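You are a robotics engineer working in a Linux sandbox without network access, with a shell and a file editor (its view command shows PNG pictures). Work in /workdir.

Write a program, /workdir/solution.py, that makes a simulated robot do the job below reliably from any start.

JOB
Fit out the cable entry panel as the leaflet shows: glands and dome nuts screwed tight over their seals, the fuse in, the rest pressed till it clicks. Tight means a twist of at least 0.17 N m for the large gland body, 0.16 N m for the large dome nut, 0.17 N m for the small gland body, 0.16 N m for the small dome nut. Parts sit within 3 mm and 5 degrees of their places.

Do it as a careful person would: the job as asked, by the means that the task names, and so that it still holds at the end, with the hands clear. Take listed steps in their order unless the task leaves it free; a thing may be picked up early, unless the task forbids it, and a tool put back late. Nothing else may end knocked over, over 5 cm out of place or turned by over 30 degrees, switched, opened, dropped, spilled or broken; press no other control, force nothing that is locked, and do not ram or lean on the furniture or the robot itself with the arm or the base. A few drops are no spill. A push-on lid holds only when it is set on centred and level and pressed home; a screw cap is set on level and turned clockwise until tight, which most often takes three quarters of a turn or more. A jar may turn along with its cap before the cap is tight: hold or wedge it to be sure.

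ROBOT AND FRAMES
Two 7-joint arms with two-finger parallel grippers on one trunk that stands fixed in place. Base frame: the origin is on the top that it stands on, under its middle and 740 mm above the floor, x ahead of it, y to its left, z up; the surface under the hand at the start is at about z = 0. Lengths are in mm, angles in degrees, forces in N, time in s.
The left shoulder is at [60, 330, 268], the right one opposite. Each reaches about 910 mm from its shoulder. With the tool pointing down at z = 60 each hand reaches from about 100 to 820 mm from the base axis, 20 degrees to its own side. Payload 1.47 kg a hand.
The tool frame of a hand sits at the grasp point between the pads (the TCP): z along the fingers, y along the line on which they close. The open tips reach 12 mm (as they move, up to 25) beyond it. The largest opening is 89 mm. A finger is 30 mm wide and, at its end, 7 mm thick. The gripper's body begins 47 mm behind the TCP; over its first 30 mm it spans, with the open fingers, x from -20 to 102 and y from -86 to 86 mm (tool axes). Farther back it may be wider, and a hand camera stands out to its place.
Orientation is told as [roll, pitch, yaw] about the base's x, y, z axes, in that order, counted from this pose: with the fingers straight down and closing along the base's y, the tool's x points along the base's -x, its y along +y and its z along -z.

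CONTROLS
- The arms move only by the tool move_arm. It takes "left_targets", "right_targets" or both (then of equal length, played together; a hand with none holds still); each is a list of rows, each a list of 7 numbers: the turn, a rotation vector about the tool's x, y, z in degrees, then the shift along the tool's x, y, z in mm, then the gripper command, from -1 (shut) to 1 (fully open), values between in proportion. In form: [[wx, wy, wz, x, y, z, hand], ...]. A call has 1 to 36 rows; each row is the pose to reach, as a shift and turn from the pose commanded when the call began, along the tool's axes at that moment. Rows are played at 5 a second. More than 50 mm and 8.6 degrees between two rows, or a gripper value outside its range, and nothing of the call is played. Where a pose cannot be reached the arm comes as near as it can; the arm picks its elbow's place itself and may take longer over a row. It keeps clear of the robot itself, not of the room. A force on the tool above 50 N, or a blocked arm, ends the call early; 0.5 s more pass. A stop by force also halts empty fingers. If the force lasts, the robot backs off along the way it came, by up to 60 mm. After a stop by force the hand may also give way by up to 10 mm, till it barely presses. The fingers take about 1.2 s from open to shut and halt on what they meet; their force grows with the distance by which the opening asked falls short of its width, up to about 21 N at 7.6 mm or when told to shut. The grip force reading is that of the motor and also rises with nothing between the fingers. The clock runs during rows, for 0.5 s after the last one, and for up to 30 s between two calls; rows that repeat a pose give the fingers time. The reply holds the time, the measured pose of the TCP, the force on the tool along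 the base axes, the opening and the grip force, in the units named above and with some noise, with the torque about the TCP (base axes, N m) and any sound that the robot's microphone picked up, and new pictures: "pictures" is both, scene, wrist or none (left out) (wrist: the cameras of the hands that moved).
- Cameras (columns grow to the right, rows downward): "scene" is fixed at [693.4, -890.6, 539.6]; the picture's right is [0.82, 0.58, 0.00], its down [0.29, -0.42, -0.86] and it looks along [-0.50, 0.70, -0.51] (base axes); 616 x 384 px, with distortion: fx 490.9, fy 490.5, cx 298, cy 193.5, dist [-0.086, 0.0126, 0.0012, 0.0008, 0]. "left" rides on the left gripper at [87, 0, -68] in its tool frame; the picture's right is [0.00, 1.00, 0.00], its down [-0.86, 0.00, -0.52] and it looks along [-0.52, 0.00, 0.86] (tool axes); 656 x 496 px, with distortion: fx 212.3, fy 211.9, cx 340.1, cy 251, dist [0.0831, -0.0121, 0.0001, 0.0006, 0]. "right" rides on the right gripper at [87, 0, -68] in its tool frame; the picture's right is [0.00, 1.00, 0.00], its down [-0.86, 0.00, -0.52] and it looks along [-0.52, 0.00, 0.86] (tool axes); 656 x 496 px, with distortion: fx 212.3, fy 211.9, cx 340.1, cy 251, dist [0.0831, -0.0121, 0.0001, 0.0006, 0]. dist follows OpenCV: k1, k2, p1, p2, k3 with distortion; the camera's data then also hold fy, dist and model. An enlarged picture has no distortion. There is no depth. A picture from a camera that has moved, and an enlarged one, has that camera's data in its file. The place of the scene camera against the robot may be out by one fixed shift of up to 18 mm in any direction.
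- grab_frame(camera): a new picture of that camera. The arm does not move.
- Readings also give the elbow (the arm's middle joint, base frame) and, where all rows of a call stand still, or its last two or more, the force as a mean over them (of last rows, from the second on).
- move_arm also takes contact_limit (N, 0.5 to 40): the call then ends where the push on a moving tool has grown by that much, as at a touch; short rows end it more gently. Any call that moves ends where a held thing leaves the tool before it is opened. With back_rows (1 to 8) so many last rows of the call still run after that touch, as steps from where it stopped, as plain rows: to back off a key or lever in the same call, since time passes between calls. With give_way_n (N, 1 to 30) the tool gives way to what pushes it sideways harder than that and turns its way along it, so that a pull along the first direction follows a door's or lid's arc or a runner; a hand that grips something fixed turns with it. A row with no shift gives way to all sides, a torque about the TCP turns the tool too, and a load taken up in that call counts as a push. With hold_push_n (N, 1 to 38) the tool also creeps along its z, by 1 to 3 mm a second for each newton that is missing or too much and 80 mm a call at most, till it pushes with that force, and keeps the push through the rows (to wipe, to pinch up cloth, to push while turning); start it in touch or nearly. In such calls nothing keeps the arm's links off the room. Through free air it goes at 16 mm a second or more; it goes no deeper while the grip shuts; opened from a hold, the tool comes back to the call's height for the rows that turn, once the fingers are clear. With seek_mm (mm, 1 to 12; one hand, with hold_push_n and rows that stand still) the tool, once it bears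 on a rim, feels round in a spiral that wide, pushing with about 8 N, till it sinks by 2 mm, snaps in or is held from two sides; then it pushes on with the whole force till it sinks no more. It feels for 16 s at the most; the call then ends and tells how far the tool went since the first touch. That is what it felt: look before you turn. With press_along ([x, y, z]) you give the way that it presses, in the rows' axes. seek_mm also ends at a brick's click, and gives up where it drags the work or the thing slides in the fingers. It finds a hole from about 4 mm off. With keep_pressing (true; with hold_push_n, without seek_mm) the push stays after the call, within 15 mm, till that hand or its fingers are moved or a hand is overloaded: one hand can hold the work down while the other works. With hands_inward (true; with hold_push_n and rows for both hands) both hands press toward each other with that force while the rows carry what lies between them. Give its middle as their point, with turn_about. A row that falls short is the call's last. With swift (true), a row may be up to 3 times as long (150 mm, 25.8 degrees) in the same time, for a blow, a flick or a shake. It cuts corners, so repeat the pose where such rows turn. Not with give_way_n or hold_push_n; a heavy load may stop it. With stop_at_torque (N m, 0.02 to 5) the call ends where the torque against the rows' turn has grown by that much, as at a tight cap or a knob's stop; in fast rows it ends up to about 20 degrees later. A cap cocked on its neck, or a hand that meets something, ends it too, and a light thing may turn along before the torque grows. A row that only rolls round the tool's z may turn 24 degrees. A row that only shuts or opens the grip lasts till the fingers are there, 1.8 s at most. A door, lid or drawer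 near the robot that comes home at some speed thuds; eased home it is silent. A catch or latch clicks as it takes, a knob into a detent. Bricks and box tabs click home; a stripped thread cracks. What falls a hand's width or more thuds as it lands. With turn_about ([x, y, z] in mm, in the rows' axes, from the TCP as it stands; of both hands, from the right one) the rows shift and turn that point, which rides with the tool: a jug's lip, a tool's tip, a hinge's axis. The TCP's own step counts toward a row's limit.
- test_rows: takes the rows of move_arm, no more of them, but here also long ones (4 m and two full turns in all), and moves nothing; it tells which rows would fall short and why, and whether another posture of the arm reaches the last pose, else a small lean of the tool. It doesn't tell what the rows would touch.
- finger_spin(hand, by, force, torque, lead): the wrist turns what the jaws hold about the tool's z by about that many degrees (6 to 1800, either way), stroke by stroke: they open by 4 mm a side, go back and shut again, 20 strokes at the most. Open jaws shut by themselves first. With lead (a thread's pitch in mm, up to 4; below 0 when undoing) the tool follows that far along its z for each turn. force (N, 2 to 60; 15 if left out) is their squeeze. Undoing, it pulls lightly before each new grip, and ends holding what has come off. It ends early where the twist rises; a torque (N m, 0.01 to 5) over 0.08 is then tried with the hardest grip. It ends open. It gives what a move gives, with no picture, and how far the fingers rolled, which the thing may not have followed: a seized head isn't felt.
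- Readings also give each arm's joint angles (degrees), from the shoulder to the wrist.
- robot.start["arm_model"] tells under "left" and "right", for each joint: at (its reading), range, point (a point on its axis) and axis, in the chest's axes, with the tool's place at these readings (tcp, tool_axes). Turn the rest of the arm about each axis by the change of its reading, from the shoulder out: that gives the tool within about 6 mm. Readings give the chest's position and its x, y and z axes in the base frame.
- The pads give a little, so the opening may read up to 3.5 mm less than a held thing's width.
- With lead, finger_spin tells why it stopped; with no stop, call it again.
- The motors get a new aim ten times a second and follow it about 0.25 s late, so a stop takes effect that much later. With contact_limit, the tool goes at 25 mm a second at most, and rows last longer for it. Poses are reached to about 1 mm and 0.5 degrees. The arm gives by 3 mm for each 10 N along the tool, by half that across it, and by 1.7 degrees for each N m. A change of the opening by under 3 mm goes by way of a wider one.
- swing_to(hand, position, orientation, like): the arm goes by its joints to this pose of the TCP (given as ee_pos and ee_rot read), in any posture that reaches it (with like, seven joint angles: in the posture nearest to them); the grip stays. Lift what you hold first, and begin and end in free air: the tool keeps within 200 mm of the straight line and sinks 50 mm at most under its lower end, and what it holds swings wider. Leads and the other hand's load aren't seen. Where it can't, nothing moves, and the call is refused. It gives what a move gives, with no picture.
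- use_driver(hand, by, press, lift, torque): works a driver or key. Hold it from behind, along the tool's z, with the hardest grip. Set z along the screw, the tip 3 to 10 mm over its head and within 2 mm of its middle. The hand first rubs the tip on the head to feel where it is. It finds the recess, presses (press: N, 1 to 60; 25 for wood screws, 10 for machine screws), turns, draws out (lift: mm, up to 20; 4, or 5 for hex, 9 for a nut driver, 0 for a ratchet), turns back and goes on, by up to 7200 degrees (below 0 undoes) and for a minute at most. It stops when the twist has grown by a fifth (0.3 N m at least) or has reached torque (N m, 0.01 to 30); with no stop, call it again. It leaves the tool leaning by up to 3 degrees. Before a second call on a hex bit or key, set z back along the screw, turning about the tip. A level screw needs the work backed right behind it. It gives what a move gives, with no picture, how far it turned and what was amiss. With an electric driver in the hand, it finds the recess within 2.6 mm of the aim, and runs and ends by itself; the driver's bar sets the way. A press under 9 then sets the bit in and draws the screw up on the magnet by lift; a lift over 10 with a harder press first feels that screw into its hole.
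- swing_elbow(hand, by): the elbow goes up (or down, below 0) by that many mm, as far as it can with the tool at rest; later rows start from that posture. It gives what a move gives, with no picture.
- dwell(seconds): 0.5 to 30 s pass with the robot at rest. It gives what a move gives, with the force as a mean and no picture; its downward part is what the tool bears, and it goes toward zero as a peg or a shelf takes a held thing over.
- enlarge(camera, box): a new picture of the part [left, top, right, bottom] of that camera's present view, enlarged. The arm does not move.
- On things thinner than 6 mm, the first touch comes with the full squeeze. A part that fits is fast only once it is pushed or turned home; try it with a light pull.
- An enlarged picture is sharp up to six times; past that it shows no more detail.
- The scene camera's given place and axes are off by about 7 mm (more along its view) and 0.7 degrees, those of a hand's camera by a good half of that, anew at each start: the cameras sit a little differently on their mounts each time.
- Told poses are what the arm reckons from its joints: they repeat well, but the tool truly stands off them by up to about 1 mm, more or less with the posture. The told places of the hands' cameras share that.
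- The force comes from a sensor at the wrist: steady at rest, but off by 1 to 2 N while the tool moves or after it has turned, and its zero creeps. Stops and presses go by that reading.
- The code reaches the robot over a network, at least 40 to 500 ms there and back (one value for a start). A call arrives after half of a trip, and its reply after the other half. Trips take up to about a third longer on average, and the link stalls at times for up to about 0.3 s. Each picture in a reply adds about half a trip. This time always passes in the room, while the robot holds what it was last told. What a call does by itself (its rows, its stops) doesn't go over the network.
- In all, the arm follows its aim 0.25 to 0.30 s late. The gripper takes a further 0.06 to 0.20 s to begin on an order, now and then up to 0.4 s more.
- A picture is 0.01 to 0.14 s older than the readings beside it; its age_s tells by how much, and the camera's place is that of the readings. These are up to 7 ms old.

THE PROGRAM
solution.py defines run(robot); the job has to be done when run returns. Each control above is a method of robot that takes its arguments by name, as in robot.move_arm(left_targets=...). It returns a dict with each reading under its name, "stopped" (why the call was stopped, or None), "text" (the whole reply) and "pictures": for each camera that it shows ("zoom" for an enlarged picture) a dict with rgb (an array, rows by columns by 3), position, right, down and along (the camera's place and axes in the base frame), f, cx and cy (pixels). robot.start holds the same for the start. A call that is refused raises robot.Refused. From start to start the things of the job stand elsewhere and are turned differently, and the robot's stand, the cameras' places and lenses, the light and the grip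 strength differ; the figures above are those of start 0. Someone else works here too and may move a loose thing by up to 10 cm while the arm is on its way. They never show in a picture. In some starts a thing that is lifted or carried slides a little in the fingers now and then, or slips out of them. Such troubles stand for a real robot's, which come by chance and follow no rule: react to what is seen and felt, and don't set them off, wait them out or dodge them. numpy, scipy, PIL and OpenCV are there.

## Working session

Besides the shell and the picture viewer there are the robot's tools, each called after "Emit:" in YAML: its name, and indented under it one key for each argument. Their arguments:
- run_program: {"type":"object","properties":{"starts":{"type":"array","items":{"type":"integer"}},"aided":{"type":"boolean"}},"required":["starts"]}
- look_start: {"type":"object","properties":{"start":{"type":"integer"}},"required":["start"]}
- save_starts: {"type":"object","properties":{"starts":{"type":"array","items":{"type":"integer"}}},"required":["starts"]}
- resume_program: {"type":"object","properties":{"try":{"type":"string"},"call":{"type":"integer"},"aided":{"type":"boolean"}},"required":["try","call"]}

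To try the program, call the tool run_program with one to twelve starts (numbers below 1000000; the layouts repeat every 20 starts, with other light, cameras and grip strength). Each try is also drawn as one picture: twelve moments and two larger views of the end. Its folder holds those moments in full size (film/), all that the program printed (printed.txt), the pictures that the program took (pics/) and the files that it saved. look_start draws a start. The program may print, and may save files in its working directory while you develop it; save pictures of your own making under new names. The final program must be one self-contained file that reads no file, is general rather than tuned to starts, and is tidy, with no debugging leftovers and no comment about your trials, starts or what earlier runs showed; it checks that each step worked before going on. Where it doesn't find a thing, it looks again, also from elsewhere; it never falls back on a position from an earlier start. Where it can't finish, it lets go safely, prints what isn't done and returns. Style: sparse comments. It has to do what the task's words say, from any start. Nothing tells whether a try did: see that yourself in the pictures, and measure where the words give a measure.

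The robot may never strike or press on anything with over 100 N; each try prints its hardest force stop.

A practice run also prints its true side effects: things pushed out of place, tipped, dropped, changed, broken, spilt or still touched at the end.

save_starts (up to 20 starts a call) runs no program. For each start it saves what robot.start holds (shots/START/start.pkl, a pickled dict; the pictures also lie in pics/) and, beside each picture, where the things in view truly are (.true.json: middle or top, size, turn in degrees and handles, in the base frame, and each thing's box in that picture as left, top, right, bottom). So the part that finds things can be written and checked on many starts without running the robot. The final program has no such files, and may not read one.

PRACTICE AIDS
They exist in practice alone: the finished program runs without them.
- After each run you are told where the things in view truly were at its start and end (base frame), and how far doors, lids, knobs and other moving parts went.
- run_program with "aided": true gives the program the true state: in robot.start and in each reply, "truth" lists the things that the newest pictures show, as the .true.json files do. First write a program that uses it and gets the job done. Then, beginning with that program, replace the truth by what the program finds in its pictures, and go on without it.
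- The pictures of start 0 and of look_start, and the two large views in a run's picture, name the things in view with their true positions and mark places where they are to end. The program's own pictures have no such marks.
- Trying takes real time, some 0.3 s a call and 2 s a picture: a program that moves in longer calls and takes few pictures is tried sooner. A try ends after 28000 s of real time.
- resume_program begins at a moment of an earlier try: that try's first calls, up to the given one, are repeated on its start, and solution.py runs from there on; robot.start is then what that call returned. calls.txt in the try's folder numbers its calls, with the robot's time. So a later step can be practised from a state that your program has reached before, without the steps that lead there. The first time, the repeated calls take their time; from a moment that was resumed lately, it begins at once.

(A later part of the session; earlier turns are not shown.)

```bash
cd /workdir; ls; wc -l src/*.py
```

```text
dev
pics
runs
shots
solution.py
src
src_bak5
src_bak6
start0
v
  116 src/a_base.py
  130 src/b_view.py
  142 src/c_panel.py
  150 src/d_shape.py
   46 src/e_parts.py
   83 src/f_room.py
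  158 src/g_arm.py
  142 src/g_table.py
  189 src/h_cell.py
  551 src/i_job.py
   22 src/z_run.py
 1729 total
```

```bash
cd /workdir; cat src/a_base.py src/g_arm.py
```

```text
"""Fits out the cable entry panel: two glands, indicator, inlet, fuse holder, grommet, fuse and cap."""
from collections import namedtuple
from functools import cached_property

import cv2
import numpy as np
from scipy import ndimage
from scipy.optimize import least_squares
from scipy.spatial.transform import Rotation

UP = np.array([0.0, 0.0, 1.0])
DOWN = np.diag([-1.0, 1.0, -1.0])


class Trouble(Exception):
    pass


# ---------------------------------------------------------------- geometry

def wrap(angle, period=360.0):
    return (angle + period / 2) % period - period / 2


def turn(axes, angles):
    return Rotation.from_euler(axes, angles, degrees=True).as_matrix()


def spin(vector):
    return Rotation.from_rotvec(vector, degrees=True).as_matrix()


def spin_of(matrix):
    return Rotation.from_matrix(matrix).as_rotvec(degrees=True)


def unit(vectors):
    return vectors / (np.linalg.norm(vectors, axis=-1, keepdims=True) + 1e-12)


def bearing(vector):
    return np.degrees(np.arctan2(vector[1], vector[0]))


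class Pose(namedtuple("Pose", "p R")):
    def __call__(self, points):
        return np.asarray(points, float) @ self.R.T + self.p

    def __matmul__(self, other):
        return Pose(self(other.p), self.R @ other.R)

    def inverse(self):
        return Pose(-self.R.T @ self.p, self.R.T)

    def shifted(self, step):
        return Pose(self.p + step, self.R)

    def toward(self, other, share):
        return Pose(self.p + share * (other.p - self.p), self.R @ spin(share * spin_of(self.R.T @ other.R)))

    def apart(self, other):
        return np.linalg.norm(np.r_[other.p - self.p, spin_of(self.R.T @ other.R)])

    @property
    def yaw(self):
        return bearing(self.R[:, 1]) - 90

    @property
    def tilt(self):
        return np.degrees(np.arccos(np.clip(self.R[2, 2], -1, 1)))


def level(point, yaw=0.0):
    return Pose(np.array(point, float), turn("z", yaw))


def hanging(point, yaw):
    return Pose(np.array(point, float), turn("z", yaw) @ DOWN)


def leaning(angle):
    """Leans a hand about its closing line, toward the camera's side."""
    return Pose(np.zeros(3), turn("y", -angle))


def polygon(radius, corners=40):
    angles = np.arange(corners) * 2 * np.pi / corners
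    return radius * np.c_[np.cos(angles), np.sin(angles)]


def rectangle(x, y):
    return np.array([[x, y], [-x, y], [-x, -y], [x, -y]], float)


def keyed(x, y, chamfer):
    return np.array([[x, y - chamfer], [x - chamfer, y], [chamfer - x, y], [-x, y - chamfer], [-x, -y], [x, -y]])


def at_height(outline, z):
    return np.c_[outline, np.full(len(outline), float(z))]


def along(starts, ends, spacing):
    """Evenly spaced points on line segments, with each one's direction and segment."""
    counts = np.maximum(1, np.round(np.linalg.norm(ends - starts, axis=1) / spacing)).astype(int)
    index = np.repeat(np.arange(len(starts)), counts)
    share = (np.arange(len(index)) - (np.cumsum(counts) - counts)[index] + 0.5) / counts[index]
    return starts[index] + share[:, None] * (ends - starts)[index], unit(ends - starts)[index], index


def around(ring, spacing):
    return along(ring, np.roll(ring, -1, axis=0), spacing)[:2]


def grid(*axes):
    return np.stack(np.meshgrid(*axes, indexing="ij"), -1).reshape(-1, len(axes))


# ---------------------------------------------------------------- arm

class Arm:
    """One arm, moved in the base frame. It keeps track of the commanded pose, from which rows count."""

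    def __init__(self, robot, side):
        self.robot, self.side = robot, side
        self.sign = 1 if side == "left" else -1
        self.shoulder = np.array([60.0, 330.0 * self.sign, 0.0])
        self.snaps = self.pops = 0
        self.read(robot.start)
        self.asked = self.opening
        self.aim, self.fixes = self.pose, 1
        self.lens = View(robot.start["pictures"][side])
        self.seat = self.pose.inverse() @ self.lens.told
        self.mount = np.zeros(7)

    def read(self, reply):
        def reading(name):
            return np.array(reply[f"{self.side}_{name}"], float)
        self.pose = Pose(reading("ee_pos"), turn("xyz", reading("ee_rot")) @ DOWN)
        self.force, self.moment = reading("contact_force"), reading("moment")
        self.opening, self.joints = float(reading("opening")), reading("joint angles")
        self.stopped = reply["stopped"] or ""
        self.short = "out of reach" in reply["text"]
        for line in reply["text"].splitlines():
            if line.startswith("heard:"):
                self.snaps += line.count("snap")
                self.pops += line.count("pop")
        keep("reply", self, reply)

    @property
    def clicks(self):
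        """How many catches have been heard to take and not to come loose again."""
        return self.snaps - self.pops

    def azimuth(self, point):
        return bearing(point - self.shoulder)

    def twist(self, pose):
        """The hand's turn on the arm: 0 with the camera on the side away from the shoulder."""
        return wrap(pose.yaw - self.azimuth(pose.p) - 180)

    def wound(self):
        wrist = self.sign * self.joints[6]
        return wrist + wrap(self.twist(self.aim) - wrist)

    def posed(self, point, twist):
        return hanging(point, self.azimuth(point) + 180 + twist)

    def rows(self, poses, opening=None):
        grip = np.clip((self.asked if opening is None else opening) / 44.4 - 1, -1, 1)
        rows, last = [], np.zeros(3)
        for pose in poses:
            step = self.aim.inverse() @ pose
            vector = spin_of(step.R)
            last = min((vector + 360 * k * unit(vector) for k in (0, -1, 1)), key=lambda v: np.linalg.norm(v - last))
            rows.append([*map(float, last), *map(float, step.p), float(grip)])
        return rows

    def reaches(self, poses, opening=None):
        poses = poses[::-1][::len(poses) // 24 + 1][::-1]
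        try:
            reply = self.robot.test_rows(**{f"{self.side}_targets": self.rows(poses, opening)})
        except self.robot.Refused:
            return False
        return "fall short" not in reply["text"]

    def play(self, poses, **options):
        self.read(self.robot.move_arm(**{f"{self.side}_targets": self.rows(poses)}, pictures="none", **options))
        path, self.aim = [self.aim] + poses, poses[-1]
        trace("   move", len(poses), options, self)
        if self.short or "hold_push_n" in options:
            self.aim, self.fixes = self.pose, 0
        elif self.stopped:
            path = [a.toward(b, share) for a, b in zip(path, path[1:]) for share in np.linspace(0, 1, 12)]
            self.aim, self.fixes = min(path, key=self.pose.apart), min(self.fixes, 1)
        return not (self.stopped or self.short)

    def line(self, goal, step=45.0, start=None):
        start = self.aim if start is None else start
        angle = np.linalg.norm(spin_of(start.R.T @ goal.R))
        count = int(np.ceil(max(np.linalg.norm(goal.p - start.p) / step, angle / 8, 1e-3)))
        return [start.toward(goal, k / count) for k in range(1, count + 1)]

    def follow(self, poses, **options):
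        return all(self.play(poses[k:k + 36], **options) for k in range(0, len(poses), 36))

    def glide(self, poses):
        """Moves through free air, settles, and corrects the idea of the commanded pose by the reading."""
        if not self.follow(poses + poses[-1:]):
            return False
        self.fixes = 1 if self.aim.apart(self.pose) > 2.5 else min(self.fixes + 1, 6)
        self.aim = self.aim.toward(self.pose, 1 / self.fixes)
        return True

    def go(self, goal, step=45.0):
        for _ in range(3):
            if self.glide(self.line(goal, step)):
                if self.aim.apart(goal) < 1.6:
                    return True
            elif "left the tool" not in self.stopped:
                break
        return False

    def swing(self, point):
        """Goes by its joints to hang over the point, with the whole arm in one upright plane."""
        pose, like = self.posed(point, 0), [-self.sign * float(self.azimuth(point)), 0, 0, 110, 0, 70, 0]
        try:
            self.read(self.robot.swing_to(hand=self.side, position=point.tolist(),
                                          orientation=[0, 0, float(wrap(pose.yaw))], like=like))
        except self.robot.Refused as refusal:
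            print(f"The arm could not be straightened: {refusal}")
        trace("   swing", self.joints, self)
        self.aim, self.fixes = self.pose, 1

    def jaws(self, opening):
        self.asked = opening
        self.play([self.aim])

    def lower(self, depth, limit, step=1.0):
        """Goes straight down. False if it met more than limit newtons on the way."""
        poses = self.line(self.aim.shifted(-depth * UP), step)
        return self.follow(poses + poses[-1:], contact_limit=limit)

    def lift(self, height, step=30.0):
        return self.go(self.aim.shifted(height * UP), step)

    def roll(self, angle, lead=0.0, rate=23.0, rest=0, **options):
        """Turns the hand clockwise, as seen from above, sinking by lead mm a turn."""
        shares = np.linspace(0, 1, int(np.ceil(abs(angle) / rate)) + 1)[1:]
        poses = [self.aim @ level(lead * angle / 360 * share * UP, angle * share) for share in shares]
        return self.follow(poses + poses[-1:] * rest, **options)

    def view_of(self, picture):
        view = View(picture, self.mount, self.lens.table)
        # The camera's place is taken from the hand's, so that what is seen and what is moved share one frame.
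        view.hand = Pose(self.pose.p, view.told.R @ self.seat.R.T)
        view.told = view.hand @ self.seat
        view.remount(self.mount)
        view.fingers = [block(view.hand, *corners) for corners in finger_blocks(self.opening)]
        keep("picture", self, picture, view)
        return view

    def picture(self):
        return self.view_of(self.robot.grab_frame(camera=self.side)["pictures"][self.side])

    def close_up(self, points):
        """An enlarged picture that takes in these points."""
        self.lens.told = self.pose @ self.seat
        self.lens.remount(self.mount)
        pixels = np.clip(np.nan_to_num(self.lens.project(points)), 0, self.lens.size - 1)
        half = np.clip((pixels.max(0) - pixels.min(0)) / 2, [55, 42], self.lens.size / 2)
        middle = np.clip((pixels.max(0) + pixels.min(0)) / 2, half, self.lens.size - half)
        box = [float(value) for value in np.r_[middle - half, middle + half]]
        return self.view_of(self.robot.enlarge(camera=self.side, box=box)["pictures"]["zoom"])
```

```bash
cd /workdir; cat src/i_job.py | head -300
```

```text
# ---------------------------------------------------------------- the job

PITCH = 1.5
TIGHT = 0.36
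MAX_LEAN = -78
# For each kind of part: how far above its seat it stops, by how much that may be off, the push, and the shifts
# along the tool's x at which it is tried. Those with a single try are felt into place instead.
INSERTION = {"body": (6, 1.8, 4.5, (0, 0.7, -0.7)), "nut": (6, 3, 4.5, (0, 0.7, -0.7)),
             "seal": (1, 2, 8, (0,)), "snap": (0, 2.5, 8, (0,)),
             "fuse": (2.5, 3, 7, (0.4, 1.1, -0.3)), "cap": (1.3, 2.5, 4, (0, 0.7, -0.7))}
OTHER_SURVEY = [(330, 30, 60), (330, -20, 60), (330, -65, 60), (380, -100, -40), (520, -45, -90), (520, 0, -60)]


STANDING = level([0, 0, 0])

# Square: the hand's yaw when it is square on the part. Lean: that for putting the part down, if it is only to be moved.
Grip = namedtuple("Grip", "hand square width opening lean")
Sighting = namedtuple("Sighting", "part rest pose support weight views")


class Setback(Exception):
    """A step went wrong in a way that starting over with the part may mend."""


def tone_of(shape, pose, view):
    top = shape.solids[-1].high
    return np.nanmedian(view.at(view.tones, pose(around(top * [0.85, 0.85, 1], 1.5)[0])), axis=0)


def is_lying(pose):
    return 20 < pose.tilt < 160


def recognise(part, views, foot, reach, rest=STANDING, first_yaw=0):
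    """How the part would have to stand or lie near this place, and how well that agrees with the views."""
    shape, steps = part.shape, np.linspace(-reach, reach, 2 * int(reach / 0.9) + 1)
    yaws = first_yaw + np.arange(0, 90 if is_lying(rest) else shape.period or 1, 6)
    pose, _ = search(shape, views[:1], [level(foot, yaw) @ rest for yaw in yaws], grid(steps, steps, [0]), 0.7)
    spread = [2, 2, 0.5 if rest is STANDING else 1, 0, 0, 4 if len(yaws) > 1 else 0]
    pose, support = refine(shape, views, pose, spread, frame=pose @ rest.inverse())
    if rest is STANDING:
        support -= 0.4 * max(0.0, np.nan_to_num(tone_gap(tone_of(shape, pose, views[0]), part.tone), nan=9.0) - 1)
    if len(views) > 1 and foot[2] == 0:
        support += 0.6 * min(0.0, np.mean([standing_out(shape, pose, view) for view in views]) - 0.7)
    return Sighting(part, rest, pose, support, (support - 0.2) * np.sqrt(len(shape.visible(pose, views[0])[0])), views)


def recognise_fallen(part, views, foot):
    """Sightings of the part in each way in which it may have come to rest."""
    rests = [STANDING] + [rest for rest in part.shape.toppled() if is_lying(rest) or part.kind not in REVERSIBLE]
    return [recognise(part, views, foot, 14, rest, yaw) for rest in rests for yaw in range(0, 360 if is_lying(rest) else 1, 90)]


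def lean_for(held):
    """The lean of the hand in which a part that is held like this stands upright."""
    return np.degrees(np.arctan2(-held.R[0, 2], -held.R[2, 2]))


def pad_cover(shape, held):
    """How long a stretch of the part's widest portion lies between the pads."""
    sideways = held(shape.corners)[:, 1]
    widest = shape.corners[sideways > sideways.max() - 0.1]
    x, y, z = held(skin(widest.min(0), widest.max(0), 1)).T
    inside = (np.abs(x) < 14.3) & (z < tip_reach(2 * y.max()) - 0.7)
    return np.hypot(np.ptp(x[inside]), np.ptp(z[inside])) if inside.any() else 0.0


def tipping_holds(shape, rest, goal):
    """Holds on a toppled part, each with its cost and the lean of the hand that brings the part to the goal tilt."""
    width = np.ptp(rest(shape.corners)[:, 1])
    fingers = np.vstack([hand_points(width), hand_points(width + 10)])
    # A part that is let go of a little short of upright falls the rest of the way by itself.
    slack = 5 if goal else 0.45 * np.degrees(np.arctan(shape.solids[0].low[:, 1].max() / shape.middle[2]))
    holds = []
    for lean in (25, 18, 10, 3, -15):
        exact = lean - rest.tilt + goal
        final = float(np.clip(-66, exact, exact + slack))
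        tipped, options = hanging([0, 0, 0], 0) @ leaning(final), {}
        for x, z in grid(range(-12, 31, 3), range(1, 18, 2)) if final > MAX_LEAN else ():
            hand = hanging([x, 0, 0], 180) @ leaning(lean) @ level(-tip_reach(width) * UP)
            hand = hand.shifted((z - hand(fingers)[:, 2].min()) * UP)
            held = hand.inverse() @ rest
            drop = max(0.0, (tipped @ held)(shape.corners)[:, 2].min() - tipped(fingers)[:, 2].min() + 1.5)
            cover = pad_cover(shape, held)
            if drop < (8 if goal else 4) and cover > 4:
                cost = drop + 40 / cover + 2 * (final - exact) / slack + abs(final) / 5 + (z < 2) + abs(x) / 30
                options.setdefault(x // 9, []).append((cost, hand, final))
        holds += [min(group, key=lambda option: option[0]) for group in options.values()]
    return width, holds


def measure_held(shape, view, guess):
    """The pose of a part in the fingers, where it may have slid and tipped between the pads."""
    closing = view.hand.R[:, 1]
    middle = guess([0, 0, shape.height / 2])
    across = unit(np.cross(closing, middle - view.pose.p))
    frame = Pose(middle, np.c_[across, closing, np.cross(across, closing)])
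    pose, support = refine(shape, [view], guess, [1, 0.6, 0, 0.7, 1.5, 0.7], frame=frame)
    if support < 0.55:
        poses = [frame @ Pose(np.zeros(3), turn("y", angle)) @ frame.inverse() @ guess for angle in range(-24, 25, 4)]
        shifts = grid(np.arange(-8, 8.1, 0.5), [-0.5, 0, 0.5], np.arange(-8, 8.1, 2)) @ frame.R.T
        start, _ = search(shape, [view], poses, shifts, 0.5)
        slid, better = refine(shape, [view], guess, [4, 0.6, 3, 0.7, 8, 0.7], (1, 0.6, 0.4), frame, start)
        if better > support + 0.1:
            return slid, better
    return pose, support


class Job(Cell):
    def __init__(self, robot):
        super().__init__(robot)
        self.part = self.held = self.lean = None
        self.width = 0.0
        self.snagged = False
        self.clicks = 0
        self.doubts = []

    # ------------------------------------------------------------ fetching

    def hover(self, thing, part):
        """Brings the camera as nearly over the thing as it can go and looks at it."""
        arm = self.arm
        width = part.shape.across(0)
        grip = thing.foot + (part.tips + tip_reach(width)) * UP
        hands = self.handiest([arm.posed(grip, twist) for twist in range(-165, 166, 15)], width + 12, thing)
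        others = [arm.posed(grip, twist) for twist in (0, 60, -60, 120, -120)]
        for hand in hands[:4] + others:
            for offset, z in ((87, 125), (87, 175), (45, 135), (45, 200)):
                goal = Pose(np.r_[hand([-offset, 0, 0])[:2], z + thing.foot[2]], hand.R)
                clear = clearances(self.boxes(), [goal], hand_points(arm.opening)).min() > 12
                if clear and abs(arm.twist(goal) - arm.twist(hand)) < 60 and self.travel(goal):
                    side = 66 if thing.racked and thing.radius < 4 else 42 if thing.stray else 36
                    return self.look(thing.foot + grid([-side, side], [-side, side], [0, 32]))
        return None

    def look_aslant(self, thing):
        """A second view of the thing from further back."""
        arm = self.arm
        for turned in (0, 45, -45, 90, -90):
            goal = hanging(np.r_[thing.foot[:2], arm.aim.p[2]], arm.aim.yaw + turned) @ level([15, 0, 0])
            clear = clearances(self.boxes(), [goal], hand_points(arm.opening)).min() > 12
            if clear and abs(arm.twist(goal)) < MAX_TWIST and self.travel(goal):
                break
        return self.look(thing.foot + grid([-42, 42], [-42, 42], [0, 32]))

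    def examine(self, thing, part, view):
        """A sighting of what the thing is, if it is any part that is standing, or this one in any position."""
        reach = 14.0 if thing.stray else 9.0
        if thing.racked and thing.radius < 4:
            steps = np.arange(-6, 6.1)
            rack, _ = search(RACK, [view], [self.rack @ level([0, 0, 0], yaw) for yaw in range(-4, 5)],
                             grid(steps, steps, [0]), 1.0)
            thing.foot, reach = rack(SOCKETS[1]), 2.0
        done = [fitted.name for fitted, _ in self.fitted]
        kin = [other for other in PARTS if other.name not in done and (other.kind == "fuse") == (part.kind == "fuse")]
        best = max((recognise(other, [view], thing.foot, reach) for other in kin), key=lambda seen: seen.support)
        keep("case", "high", part.name, thing.foot)
        if not thing.racked and (thing.stray or best.support < 0.45):
            views = [view, self.look_aslant(thing)]
            sightings = [recognise(best.part, views, thing.foot, reach)] + recognise_fallen(part, views, thing.foot)
            best = max(sightings, key=lambda seen: seen.weight)
            keep("case", "aslant", part.name, thing.foot)
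        trace(" examine", thing.foot, best.part.name, round(best.rest.tilt), best.support, truth(best.part, best.pose))
        if best.support < 0.36:
            return None
        shape = best.part.shape
        thing.foot = np.r_[best.pose(shape.middle)[:2], thing.foot[2]]
        thing.radius = np.linalg.norm((best.pose(shape.corners) - thing.foot)[:, :2], axis=1).max() - 2
        thing.is_not, thing.doubt = {other.name for other in PARTS if other is not best.part}, -5.0
        self.things = [thing] + [other for other in self.things
                                 if np.linalg.norm(other.foot - thing.foot) > thing.radius + 6]
        return best

    def find(self, part):
        """Goes through the likely things; surveys the table anew when they turn out to be elsewhere."""
        for survey in (None, SURVEY, OTHER_SURVEY):
            if survey:
                self.survey(survey)
            suspects = [thing for thing in self.suspects if np.linalg.norm(thing.foot - self.hole(part).p) > 6]
            self.suspects = []
            for thing in sorted(self.things + suspects, key=lambda thing: thing.unlike(part))[:8]:
                if part.name not in thing.is_not and thing.unlike(part) < 3.5:
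                    thing.is_not.add(part.name)
                    view = self.hover(thing, part)
                    seen = view and self.examine(thing, part, view)
                    if seen and seen.part is part:
                        return thing, seen
                    if not (seen or survey or thing.stray):
                        break
        return None, None

    def grips(self, part, pose, thing):
        """Ways to grip a standing part, best first. The awkward ones only serve to move it to a better spot."""
        shape = part.shape
        squares = {0: [range(0, 360, 15)], 60: [range(0, 360, 60)], 360: [(0, 180), (90, 270)]}[shape.period]
        plain = [level([0, 0, -part.tips])]
        raised = max(part.tips, min(10, shape.height - 4))
        awkward = [level([offset, 0, -raised]) @ leaning(lean) for lean in (0, 12, 22, -15) for offset in (0, -7, 7)]
        for styles, margin, least in [(plain, 11, 1.5), (awkward, 10, 1.5), (awkward, 6, 0.3)][self.snagged:]:
            for skews in ((0,), (-10, 10), (-20, 20)) if shape.period else ((0,),):
                for angles in squares:
                    width = shape.across(angles[0])
                    opening = shape.across(angles[0] + skews[0]) + margin
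                    hands = [hanging(thing.foot, pose.yaw + angle + skew) @ style @ level(-tip_reach(width) * UP)
                             for angle in angles for skew in skews for style in styles]
                    for hand in self.handiest(hands, opening, thing, least=least)[:5]:
                        angle = min(angles, key=lambda angle: abs(wrap(hand.yaw - pose.yaw - angle)))
                        seated = hanging(self.hole(part).p, self.panel.yaw + angle)
                        if styles is awkward:
                            yield Grip(hand, pose.yaw + angle, width, opening, lean_for(hand.inverse() @ pose))
                        elif shape.period < 360 or abs(self.arm.twist(seated)) < MAX_TWIST - 5:
                            yield Grip(hand, pose.yaw + angle, width, opening, None)

    def tipping_grips(self, part, seen, thing):
        """Ways to grip a toppled part so as to stand it up, to lay it on its side, or else just to move it."""
        shape, rest = part.shape, seen.rest
        heading = (seen.pose @ rest.inverse()).yaw
        alike = (180 if part.kind in REVERSIBLE else 360) if is_lying(rest) else min(shape.period or 30, 180)
        tiers = [(0, 90 if rest.tilt > 120 else 0)] + [(about, rest.tilt) for about in (0, 180, 90, 270)]
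        for margin, (about, goal) in [(margin, tier) for margin in (10, 5)[self.snagged:] for tier in tiers]:
            width, holds = tipping_holds(shape, level([0, 0, 0], about) @ rest, goal)
            holds = [(cost, level(thing.foot, heading - about + yaw) @ hold, lean)
                     for cost, hold, lean in holds for yaw in range(0, 360, alike)]
            costs, hands, leans = zip(*holds) if holds else ((), (), ())
            for k in self.ranking(hands, width + margin, thing, costs=5 * np.array(costs))[:8:2] if holds else ():
                yield Grip(hands[k], hands[k].yaw, width, width + margin, leans[k])

    def fetch(self, part, thing, seen):
        """Takes the part in the fingers."""
        arm, shape = self.arm, part.shape
        for grip in self.grips(part, seen.pose, thing) if seen.rest is STANDING else self.tipping_grips(part, seen, thing):
            top = max(seen.pose(shape.corners)[:, 2].max(), thing.foot[2] + 28)
            rise = top + 12 - grip.hand(hand_points(grip.width))[:, 2].min()
            if abs(arm.asked - grip.opening) > 1:
                arm.jaws(grip.opening)
            if self.travel(grip.hand.shifted(rise * UP), onward=grip.hand):
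                break
        else:
            raise Trouble(f"the {part.name} is out of reach")
        trace(" grip", grip, arm.twist(grip.hand), arm.joints)
        low = self.look(shape.box(seen.pose, 5))
        turning = 1 if shape.period or is_lying(seen.rest) else 0
        pose, _ = refine(shape, seen.views + [low], seen.pose, [1.5, 1.5, 0.7, 0, 0, 2 * turning], frame=level(thing.foot))
        pose, support = refine(shape, [low], pose, [0.6, 0.6, 0.3, 0, 0, turning], frame=level(thing.foot))
        trace(" low", support, pose.p - seen.pose.p, truth(part, pose))
        keep("case", "low", part.name, tuple(pose))
        if support < 0.25:
            raise Setback("it is no longer where it was seen")
        hand = grip.hand.shifted((pose(shape.middle) - thing.foot) * [1, 1, 0])
        self.snagged = not (arm.go(hand.shifted((rise - 8) * UP)) and arm.lower(rise - 8, 6, 3))
        if self.snagged:
            arm.lift(rise)
            raise Setback("the fingers could not get down beside it")
        arm.jaws(0)
        arm.play([arm.aim])
        # A toppled part may be gripped on its corners and roll onto its flats.
        least = grip.width if seen.rest is STANDING else min(grip.width, shape.across(0), shape.height)
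        if not max(1.5, least - 4) < arm.opening < grip.width + 1.5:
            arm.jaws(grip.opening)
            arm.lift(rise)
            raise Setback("the fingers did not close on it")
        held = arm.pose.inverse() @ Pose(pose.p, turn("z", arm.pose.yaw - grip.square) @ seen.pose.R)
        self.held = held.shifted(-held(shape.middle) * [0, 1, 0])
        self.width, self.lean = grip.width, grip.lean
        self.things.remove(thing)

    def set_down(self, part):
        """Puts the held part on a free patch of table that is easy to reach."""
        arm, shape = self.arm, part.shape
        lean = lean_for(self.held) if self.lean is None else self.lean
        tipped = hanging([0, 0, 0], 0) @ leaning(lean)
        z = -min((tipped @ self.held)(shape.corners)[:, 2].min(), tipped(hand_points(self.width))[:, 2].min() - 1.5)
        steps = np.arange(-300, 301, 20)
        spots = at_height(self.panel.p[:2] + grid(steps, steps), 0)
        room = np.min([distance(box, spots + 5 * UP) for box in self.boxes()], axis=0)
        reach = np.linalg.norm(spots - arm.shoulder, axis=1)
        cost = np.clip(90 - room, 0, None) + np.clip(abs(reach - (400 if lean > -30 else 490)) - 100, 0, None)
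        cost += np.clip(110 - spots[:, 0], 0, None) + np.linalg.norm(spots - arm.aim.p, axis=1) / 30
        for spot in spots[np.argsort(cost)[:90:3]]:
            hands = [arm.posed(spot + z * UP, twist) @ leaning(lean) for twist in (-120, -90, -60, -30, 30, 60, 90, 120)]
            hands = [hand.shifted((spot - (hand @ self.held)(shape.middle)) * [1, 1, 0]) for hand in hands]
            for hand in self.handiest(hands, self.width + 10, least=1)[:6:2]:
                way = self.way_to(hand.shifted(12 * UP), self.held(shape.corners), hand.shifted(-3 * UP))
                if way is not None and arm.glide(way):
                    self.check_grip()
                    arm.lower(16, 4.5)
                    trace(" set down", hand, lean, arm.pose.p - hand.p, arm.joints)
                    arm.jaws(self.width + 10)
                    self.held = None
                    arm.lift(shape.height + 25)
                    self.things.append(Thing(spot, shape.radius, part.tone, -5.0, True))
                    if lean < -30:
                        self.straighten()
                    return
        raise Trouble(f"the {part.name} could not be put down")

    # ------------------------------------------------------------ bringing it to its place
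```

```bash
cd /workdir; cat src/i_job.py | tail -n +301; cat src/z_run.py
```

```text
    def hole(self, part):
        return self.panel @ level([*HOLES[part.hole][0], 0])

    def check_grip(self):
        arm = self.arm
        if 1.5 <= arm.opening < self.width - 3:
            arm.play([arm.aim] * 5)
        if arm.opening < 1.5:
            self.held = None
            raise Setback("it slipped out of the fingers")

    def carry(self, part, poses):
        """Takes the held part to the first of these poses that it can, about 10 mm over its opening."""
        arm = self.arm
        for _ in range(3):
            for pose in poses:
                hand = pose @ self.held.inverse()
                above = hand.shifted((part.entry + 10 - part.seat) * UP)
                way = self.way_to(above, self.held(part.shape.corners), hand)
                if way is not None:
                    break
            else:
                raise Trouble(f"the place of the {part.name} is out of reach")
            arrived = arm.glide(way)
            self.check_grip()
            if arrived:
                return pose
        raise Setback("the arm was stopped on the way")

    def seats(self, part):
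        """The ways in which the part can sit in its place, handiest first."""
        arm, hole = self.arm, self.hole(part)
        point = np.r_[hole.p[:2], part.seat]
        if part.shape.period == 360:
            return [level(point, hole.yaw)]
        offset = Pose(np.zeros(3), DOWN) @ self.held
        poses = [level(point, arm.posed(point, twist).yaw + offset.yaw) for twist in range(-150, 151, 15)]
        hands = [pose @ self.held.inverse() for pose in poses]
        hands = self.handiest(hands, self.width + 10, part.hole, 150 if part.shape.period else None)
        return [hand @ self.held for hand in hands]

    def line_up(self, part, seat):
        """Measures the part in the fingers and the opening under it in one view. Returns the seat as seen."""
        arm, shape = self.arm, part.shape
        stack = [(other, pose) for other, pose in self.fitted if other.hole == part.hole]
        base, base_pose = stack[0] if stack else (None, self.hole(part))
        socket = base.shape if stack else Shape(prism(-0.02, 0, HOLES[part.hole][1]))
        points = np.vstack([shape.box(arm.pose @ self.held, 4), socket.box(base_pose, 2)])
        view = self.look(points, base)
        guess = view.hand @ self.held
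        pose, support = measure_held(shape, view, guess)
        trace(" in hand", support, view.hand.R.T @ (pose.p - guess.p), spin_of(view.hand.R.T @ pose.R @ guess.R.T @ view.hand.R), truth(part, pose))
        keep("case", "held", part.name, (tuple(self.held), tuple(base_pose)))
        self.held = view.hand.inverse() @ pose
        view.screens += shape.placed(pose)
        found, support = refine(socket, [view], base_pose, [0.5, 0.5, 0, 0, 0, 2 if socket.period else 0], (1, 0.6, 0.4))
        trace(" socket", support, found.p - base_pose.p, found.p - self.hole(part).p)
        return level(np.r_[(found.p if support > 0.3 else seat.p)[:2], part.seat], seat.yaw)

    def foot_height(self):
        return (self.arm.pose @ self.held).p[2]

    def insert(self, part):
        """Lowers the held part into or onto its place, as far as it goes without turning. Returns its seat."""
        arm = self.arm
        stop, slack, force, shifts = INSERTION[part.kind]
        seat = self.carry(part, self.seats(part))

        def is_in():
            return self.foot_height() < part.seat + stop + slack or arm.clicks > self.clicks

        for attempt in range(3):
            seat = self.line_up(part, seat)
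            for shift in shifts:
                hand = seat @ self.held.inverse() @ level([shift, 0, 0])
                arm.go(hand.shifted((part.entry + 3 - part.seat) * UP))
                arm.lower(arm.aim.p[2] - hand.p[2] - stop + 1.5, force)
                trace(" inserted", self.foot_height() - part.seat - stop, arm.clicks)
                if len(shifts) == 1 and not is_in():
                    arm.play([arm.aim] * 2, hold_push_n=8, seek_mm=2 + attempt)
                    trace(" sought", self.foot_height() - part.seat - stop, arm.clicks, (arm.pose @ self.held).p - seat.p)
                self.check_grip()
                if is_in():
                    return seat
            arm.go(hand.shifted((part.entry + 10 - part.seat) * UP), 10)
            self.check_grip()
        raise Setback("it does not go into its place")

    def place(self, part):
        """Puts the held part in, starts its thread if it has one, and lets go. Returns where it should be now."""
        arm, rest = self.arm, self.arm.force
        pose = self.insert(part)
        if part.shape.period == 60:
            start = arm.aim @ self.held
            turns = [level(-PITCH * angle / 360 * UP, -angle) for angle in range(8, 121, 8)]
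            arm.play([start @ step @ self.held.inverse() for step in turns], stop_at_torque=0.5)
            pose = level(np.r_[pose.p[:2], np.clip(self.foot_height(), part.seat + 4.5, part.seat + 6.5)])
        elif arm.force[2] - rest[2] > 6:
            arm.play([arm.aim.shifted(max(1.2, 0.3 * (arm.force[2] - rest[2])) * UP)] * 2)
        arm.jaws(self.width + 11)
        self.held = None
        return pose

    def look_in_place(self, part):
        """The pose of a part that is nowhere else to be found, if it has fallen into its place."""
        arm, shape, hole = self.arm, part.shape, self.hole(part)
        seat = level(np.r_[hole.p[:2], part.seat], hole.yaw)
        self.width = shape.across(0)
        arm.jaws(self.width + 11)
        above = seat([0, 0, shape.height + 22 + tip_reach(0)])
        hands = self.handiest([arm.posed(above, twist) for twist in range(-150, 151, 30)], self.width + 11)
        if any(self.travel(hand) for hand in hands):
            try:
                pose = self.inspect(part, seat, np.arange(-1.2, 10, 0.4), range(0, shape.period % 360 or 1, 4), 0.45)
                return pose if shape.period == 60 else seat
            except Setback:
                pass
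        raise Trouble(f"the {part.name} was not found")

    # ------------------------------------------------------------ making it fast

    def inspect(self, part, guess, rises, yaws=(0,), least=0.3):
        """The pose of a part in its place, which may stand higher or be turned. It is looked at from up to three sides."""
        arm, shape = self.arm, part.shape
        for _ in range(3):
            view = self.look(np.vstack([shape.box(guess.shifted(rise * UP), 4) for rise in (min(rises), max(rises))]))
            poses = [guess @ level([0, 0, 0], yaw) for yaw in yaws]
            pose, _ = search(shape, [view], poses, np.outer(rises, UP), 0.5)
            pose, support = refine(shape, [view], pose, [0.3, 0.3, 1.5, 0, 0, 3 if shape.period else 0], (1, 0.6, 0.4))
            trace(" inspect", support, pose, "proud", pose.p[2] - part.seat, truth(part, pose))
            keep("case", "placed", part.name, tuple(guess))
            if support > least:
                return pose
            arm.roll(60 * np.sign(arm.wound()), rest=1)
        raise Setback("it is not in its place")

    def wind(self, part, guess):
        """With open fingers, turns the hand back and sets it square on the flats. Returns the part's pose."""
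        arm = self.arm
        grip = (part.tips + tip_reach(self.width)) * UP
        centred = hanging(guess.p + grip, arm.aim.yaw)
        if arm.pose.apart(centred) > 1.6:
            arm.go(centred)
        arm.roll(-60 * ((155 - arm.wound()) // 60), rest=1)
        pose = self.inspect(part, guess, np.arange(-1.5, 9, 0.4) + part.seat - guess.p[2], range(-30, 30, 4))
        yaw = arm.aim.yaw + wrap(pose.yaw - arm.aim.yaw, 60) - 0.5
        yaw -= 60 * (arm.wound() + yaw - arm.aim.yaw > MAX_TWIST)
        pose = level(np.r_[guess.p[:2], pose.p[2]], yaw)
        arm.go(hanging(pose.p + grip, yaw))
        return pose

    def tighten(self, part):
        """Turns on in small steps with the hardest grip until the twist at rest shows that it is tight."""
        arm = self.arm
        arm.play([arm.aim] * 2)
        rest = arm.moment[2]
        arm.jaws(0)
        for _ in range(12):
            arm.roll(1.0 if part.kind == "body" else 3.0, PITCH, rest=2)
            if arm.moment[2] - rest >= TIGHT:
                return True
        return False

    def screw(self, part, pose):
        arm = self.arm
        resisted = False
        for _ in range(14):
            pose = self.wind(part, pose)
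            proud, twist = pose.p[2] - part.seat, arm.wound()
            tight = resisted and self.tighten(part)
            if not tight:
                arm.jaws(self.width - 3)
                resisted = not arm.roll(min(twist + 150, 300), PITCH, 23 if proud > 2 else 9, rest=1, stop_at_torque=0.25)
                resisted |= arm.opening > self.width + 1.5
            arm.jaws(self.width + 11)
            pose = level(pose.p - PITCH * (twist - arm.wound()) / 360 * UP, arm.pose.yaw)
            if tight:
                if proud > 1.8:
                    raise Trouble(f"the {part.name} binds before it is down")
                return level(np.r_[pose.p[:2], part.seat], pose.yaw)
        raise Trouble(f"the {part.name} does not get tight")

    def press(self, part, pose, forces, opening=0.0):
        """Presses the part down with the finger tips, harder each time, until a click is heard."""
        arm, snaps = self.arm, self.arm.snaps
        arm.go(hanging(pose([0, 0, part.shape.height + tip_reach(opening) + 4]), arm.aim.yaw), 15)
        arm.jaws(opening)
        arm.lower(pose.p[2] - part.seat + 7.5, 4)
        # The arm gives outward as it pushes, so the push leans toward the shoulder.
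        way = unit(0.28 * unit((arm.shoulder - pose.p) * [1, 1, 0]) - UP)
        for force in forces:
            if arm.snaps > snaps or not arm.play([arm.aim] * 5, hold_push_n=force, press_along=(way @ arm.aim.R).tolist()):
                break
        trace(" pressed", part.name, force, arm.snaps, arm.pops)
        arm.go(arm.aim.shifted(-10 * way), 5)
        arm.jaws(self.width + 10)

    def seat_it(self, part, seat):
        """Presses a part until it is seen and heard to be home."""
        arm, latches = self.arm, part.kind in ("snap", "cap")
        above = hanging(seat([0, 0, part.shape.height + 14 + tip_reach(0)]), arm.aim.yaw)
        for forces in ((7, 9, 11), (9, 11, 13), (10, 13, 16), (12, 16, 21), None):
            arm.go(above, 15)
            pose = self.inspect(part, seat, np.arange(-1.2, 10, 0.4))
            proud = pose.p[2] - part.seat
            if proud < 3 and arm.clicks > self.clicks if latches else proud < 1.6:
                break
            if forces is None:
                if proud > 2.5:
                    raise Trouble(f"the {part.name} does not go home")
                self.doubts += [f"the {part.name} was not heard to click home"] if latches else []
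                break
            self.press(part, pose, forces)
            if part.kind == "cap" and arm.pops and arm.clicks <= self.clicks:
                # The holder under the cap has come loose, and only takes again when it is pressed itself.
                holder, base = next(item for item in self.fitted if item[0].hole == part.hole)
                self.press(holder, base, forces, self.width + 0.6)
        self.clicks = arm.clicks if latches else self.clicks
        return seat

    def fit(self, part):
        self.part = part
        for _ in range(12):
            try:
                trace("=====", part.name)
                if self.held is not None:
                    self.set_down(part)
                thing, seen = self.find(part)
                if seen:
                    self.fetch(part, thing, seen)
                    if self.lean is not None:
                        continue
                pose = self.place(part) if seen else self.look_in_place(part)
                pose = self.screw(part, pose) if part.shape.period == 60 else self.seat_it(part, pose)
                self.fitted.append((part, pose))
                self.arm.lift(max(0.0, part.seat + part.shape.height + 40 - self.arm.aim.p[2]))
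                keep("fitted", self, part)
                return
            except Setback as setback:
                trace("SETBACK", part.name, setback)
                print(f"{part.name}: {setback}; trying again")
                if self.held is None:
                    self.survey(SURVEY)
        raise Trouble(f"the {part.name} could not be fitted")

    def withdraw(self):
        """Puts down whatever is still in the fingers and lifts the hand clear."""
        if self.held is not None:
            self.set_down(self.part)
        if self.arm is not None:
            self.arm.lift(max(0.0, 220 - self.arm.aim.p[2]))


def run(robot):
    robot = Spy(robot)  # dev
    job = Job(robot)
    try:
        job.choose_arm()
        job.get_bearings()
        keep("setup", job)
        for part in chosen(robot):
            job.fit(part)
    except (Trouble, robot.Refused) as trouble:
        trace("TROUBLE", trouble)
        print(f"Stopped: {trouble}")
    try:
        job.withdraw()
    except (Trouble, Setback, robot.Refused) as trouble:
        print(f"While withdrawing: {trouble}")
    done = [part.name for part, _ in job.fitted]
    missing = [f"the {part.name} is not fitted" for part in PARTS if part.name not in done] + job.doubts
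    print("Not done: " + "; ".join(missing) if missing else "The panel is fitted out.")
    keep("end", job)
```

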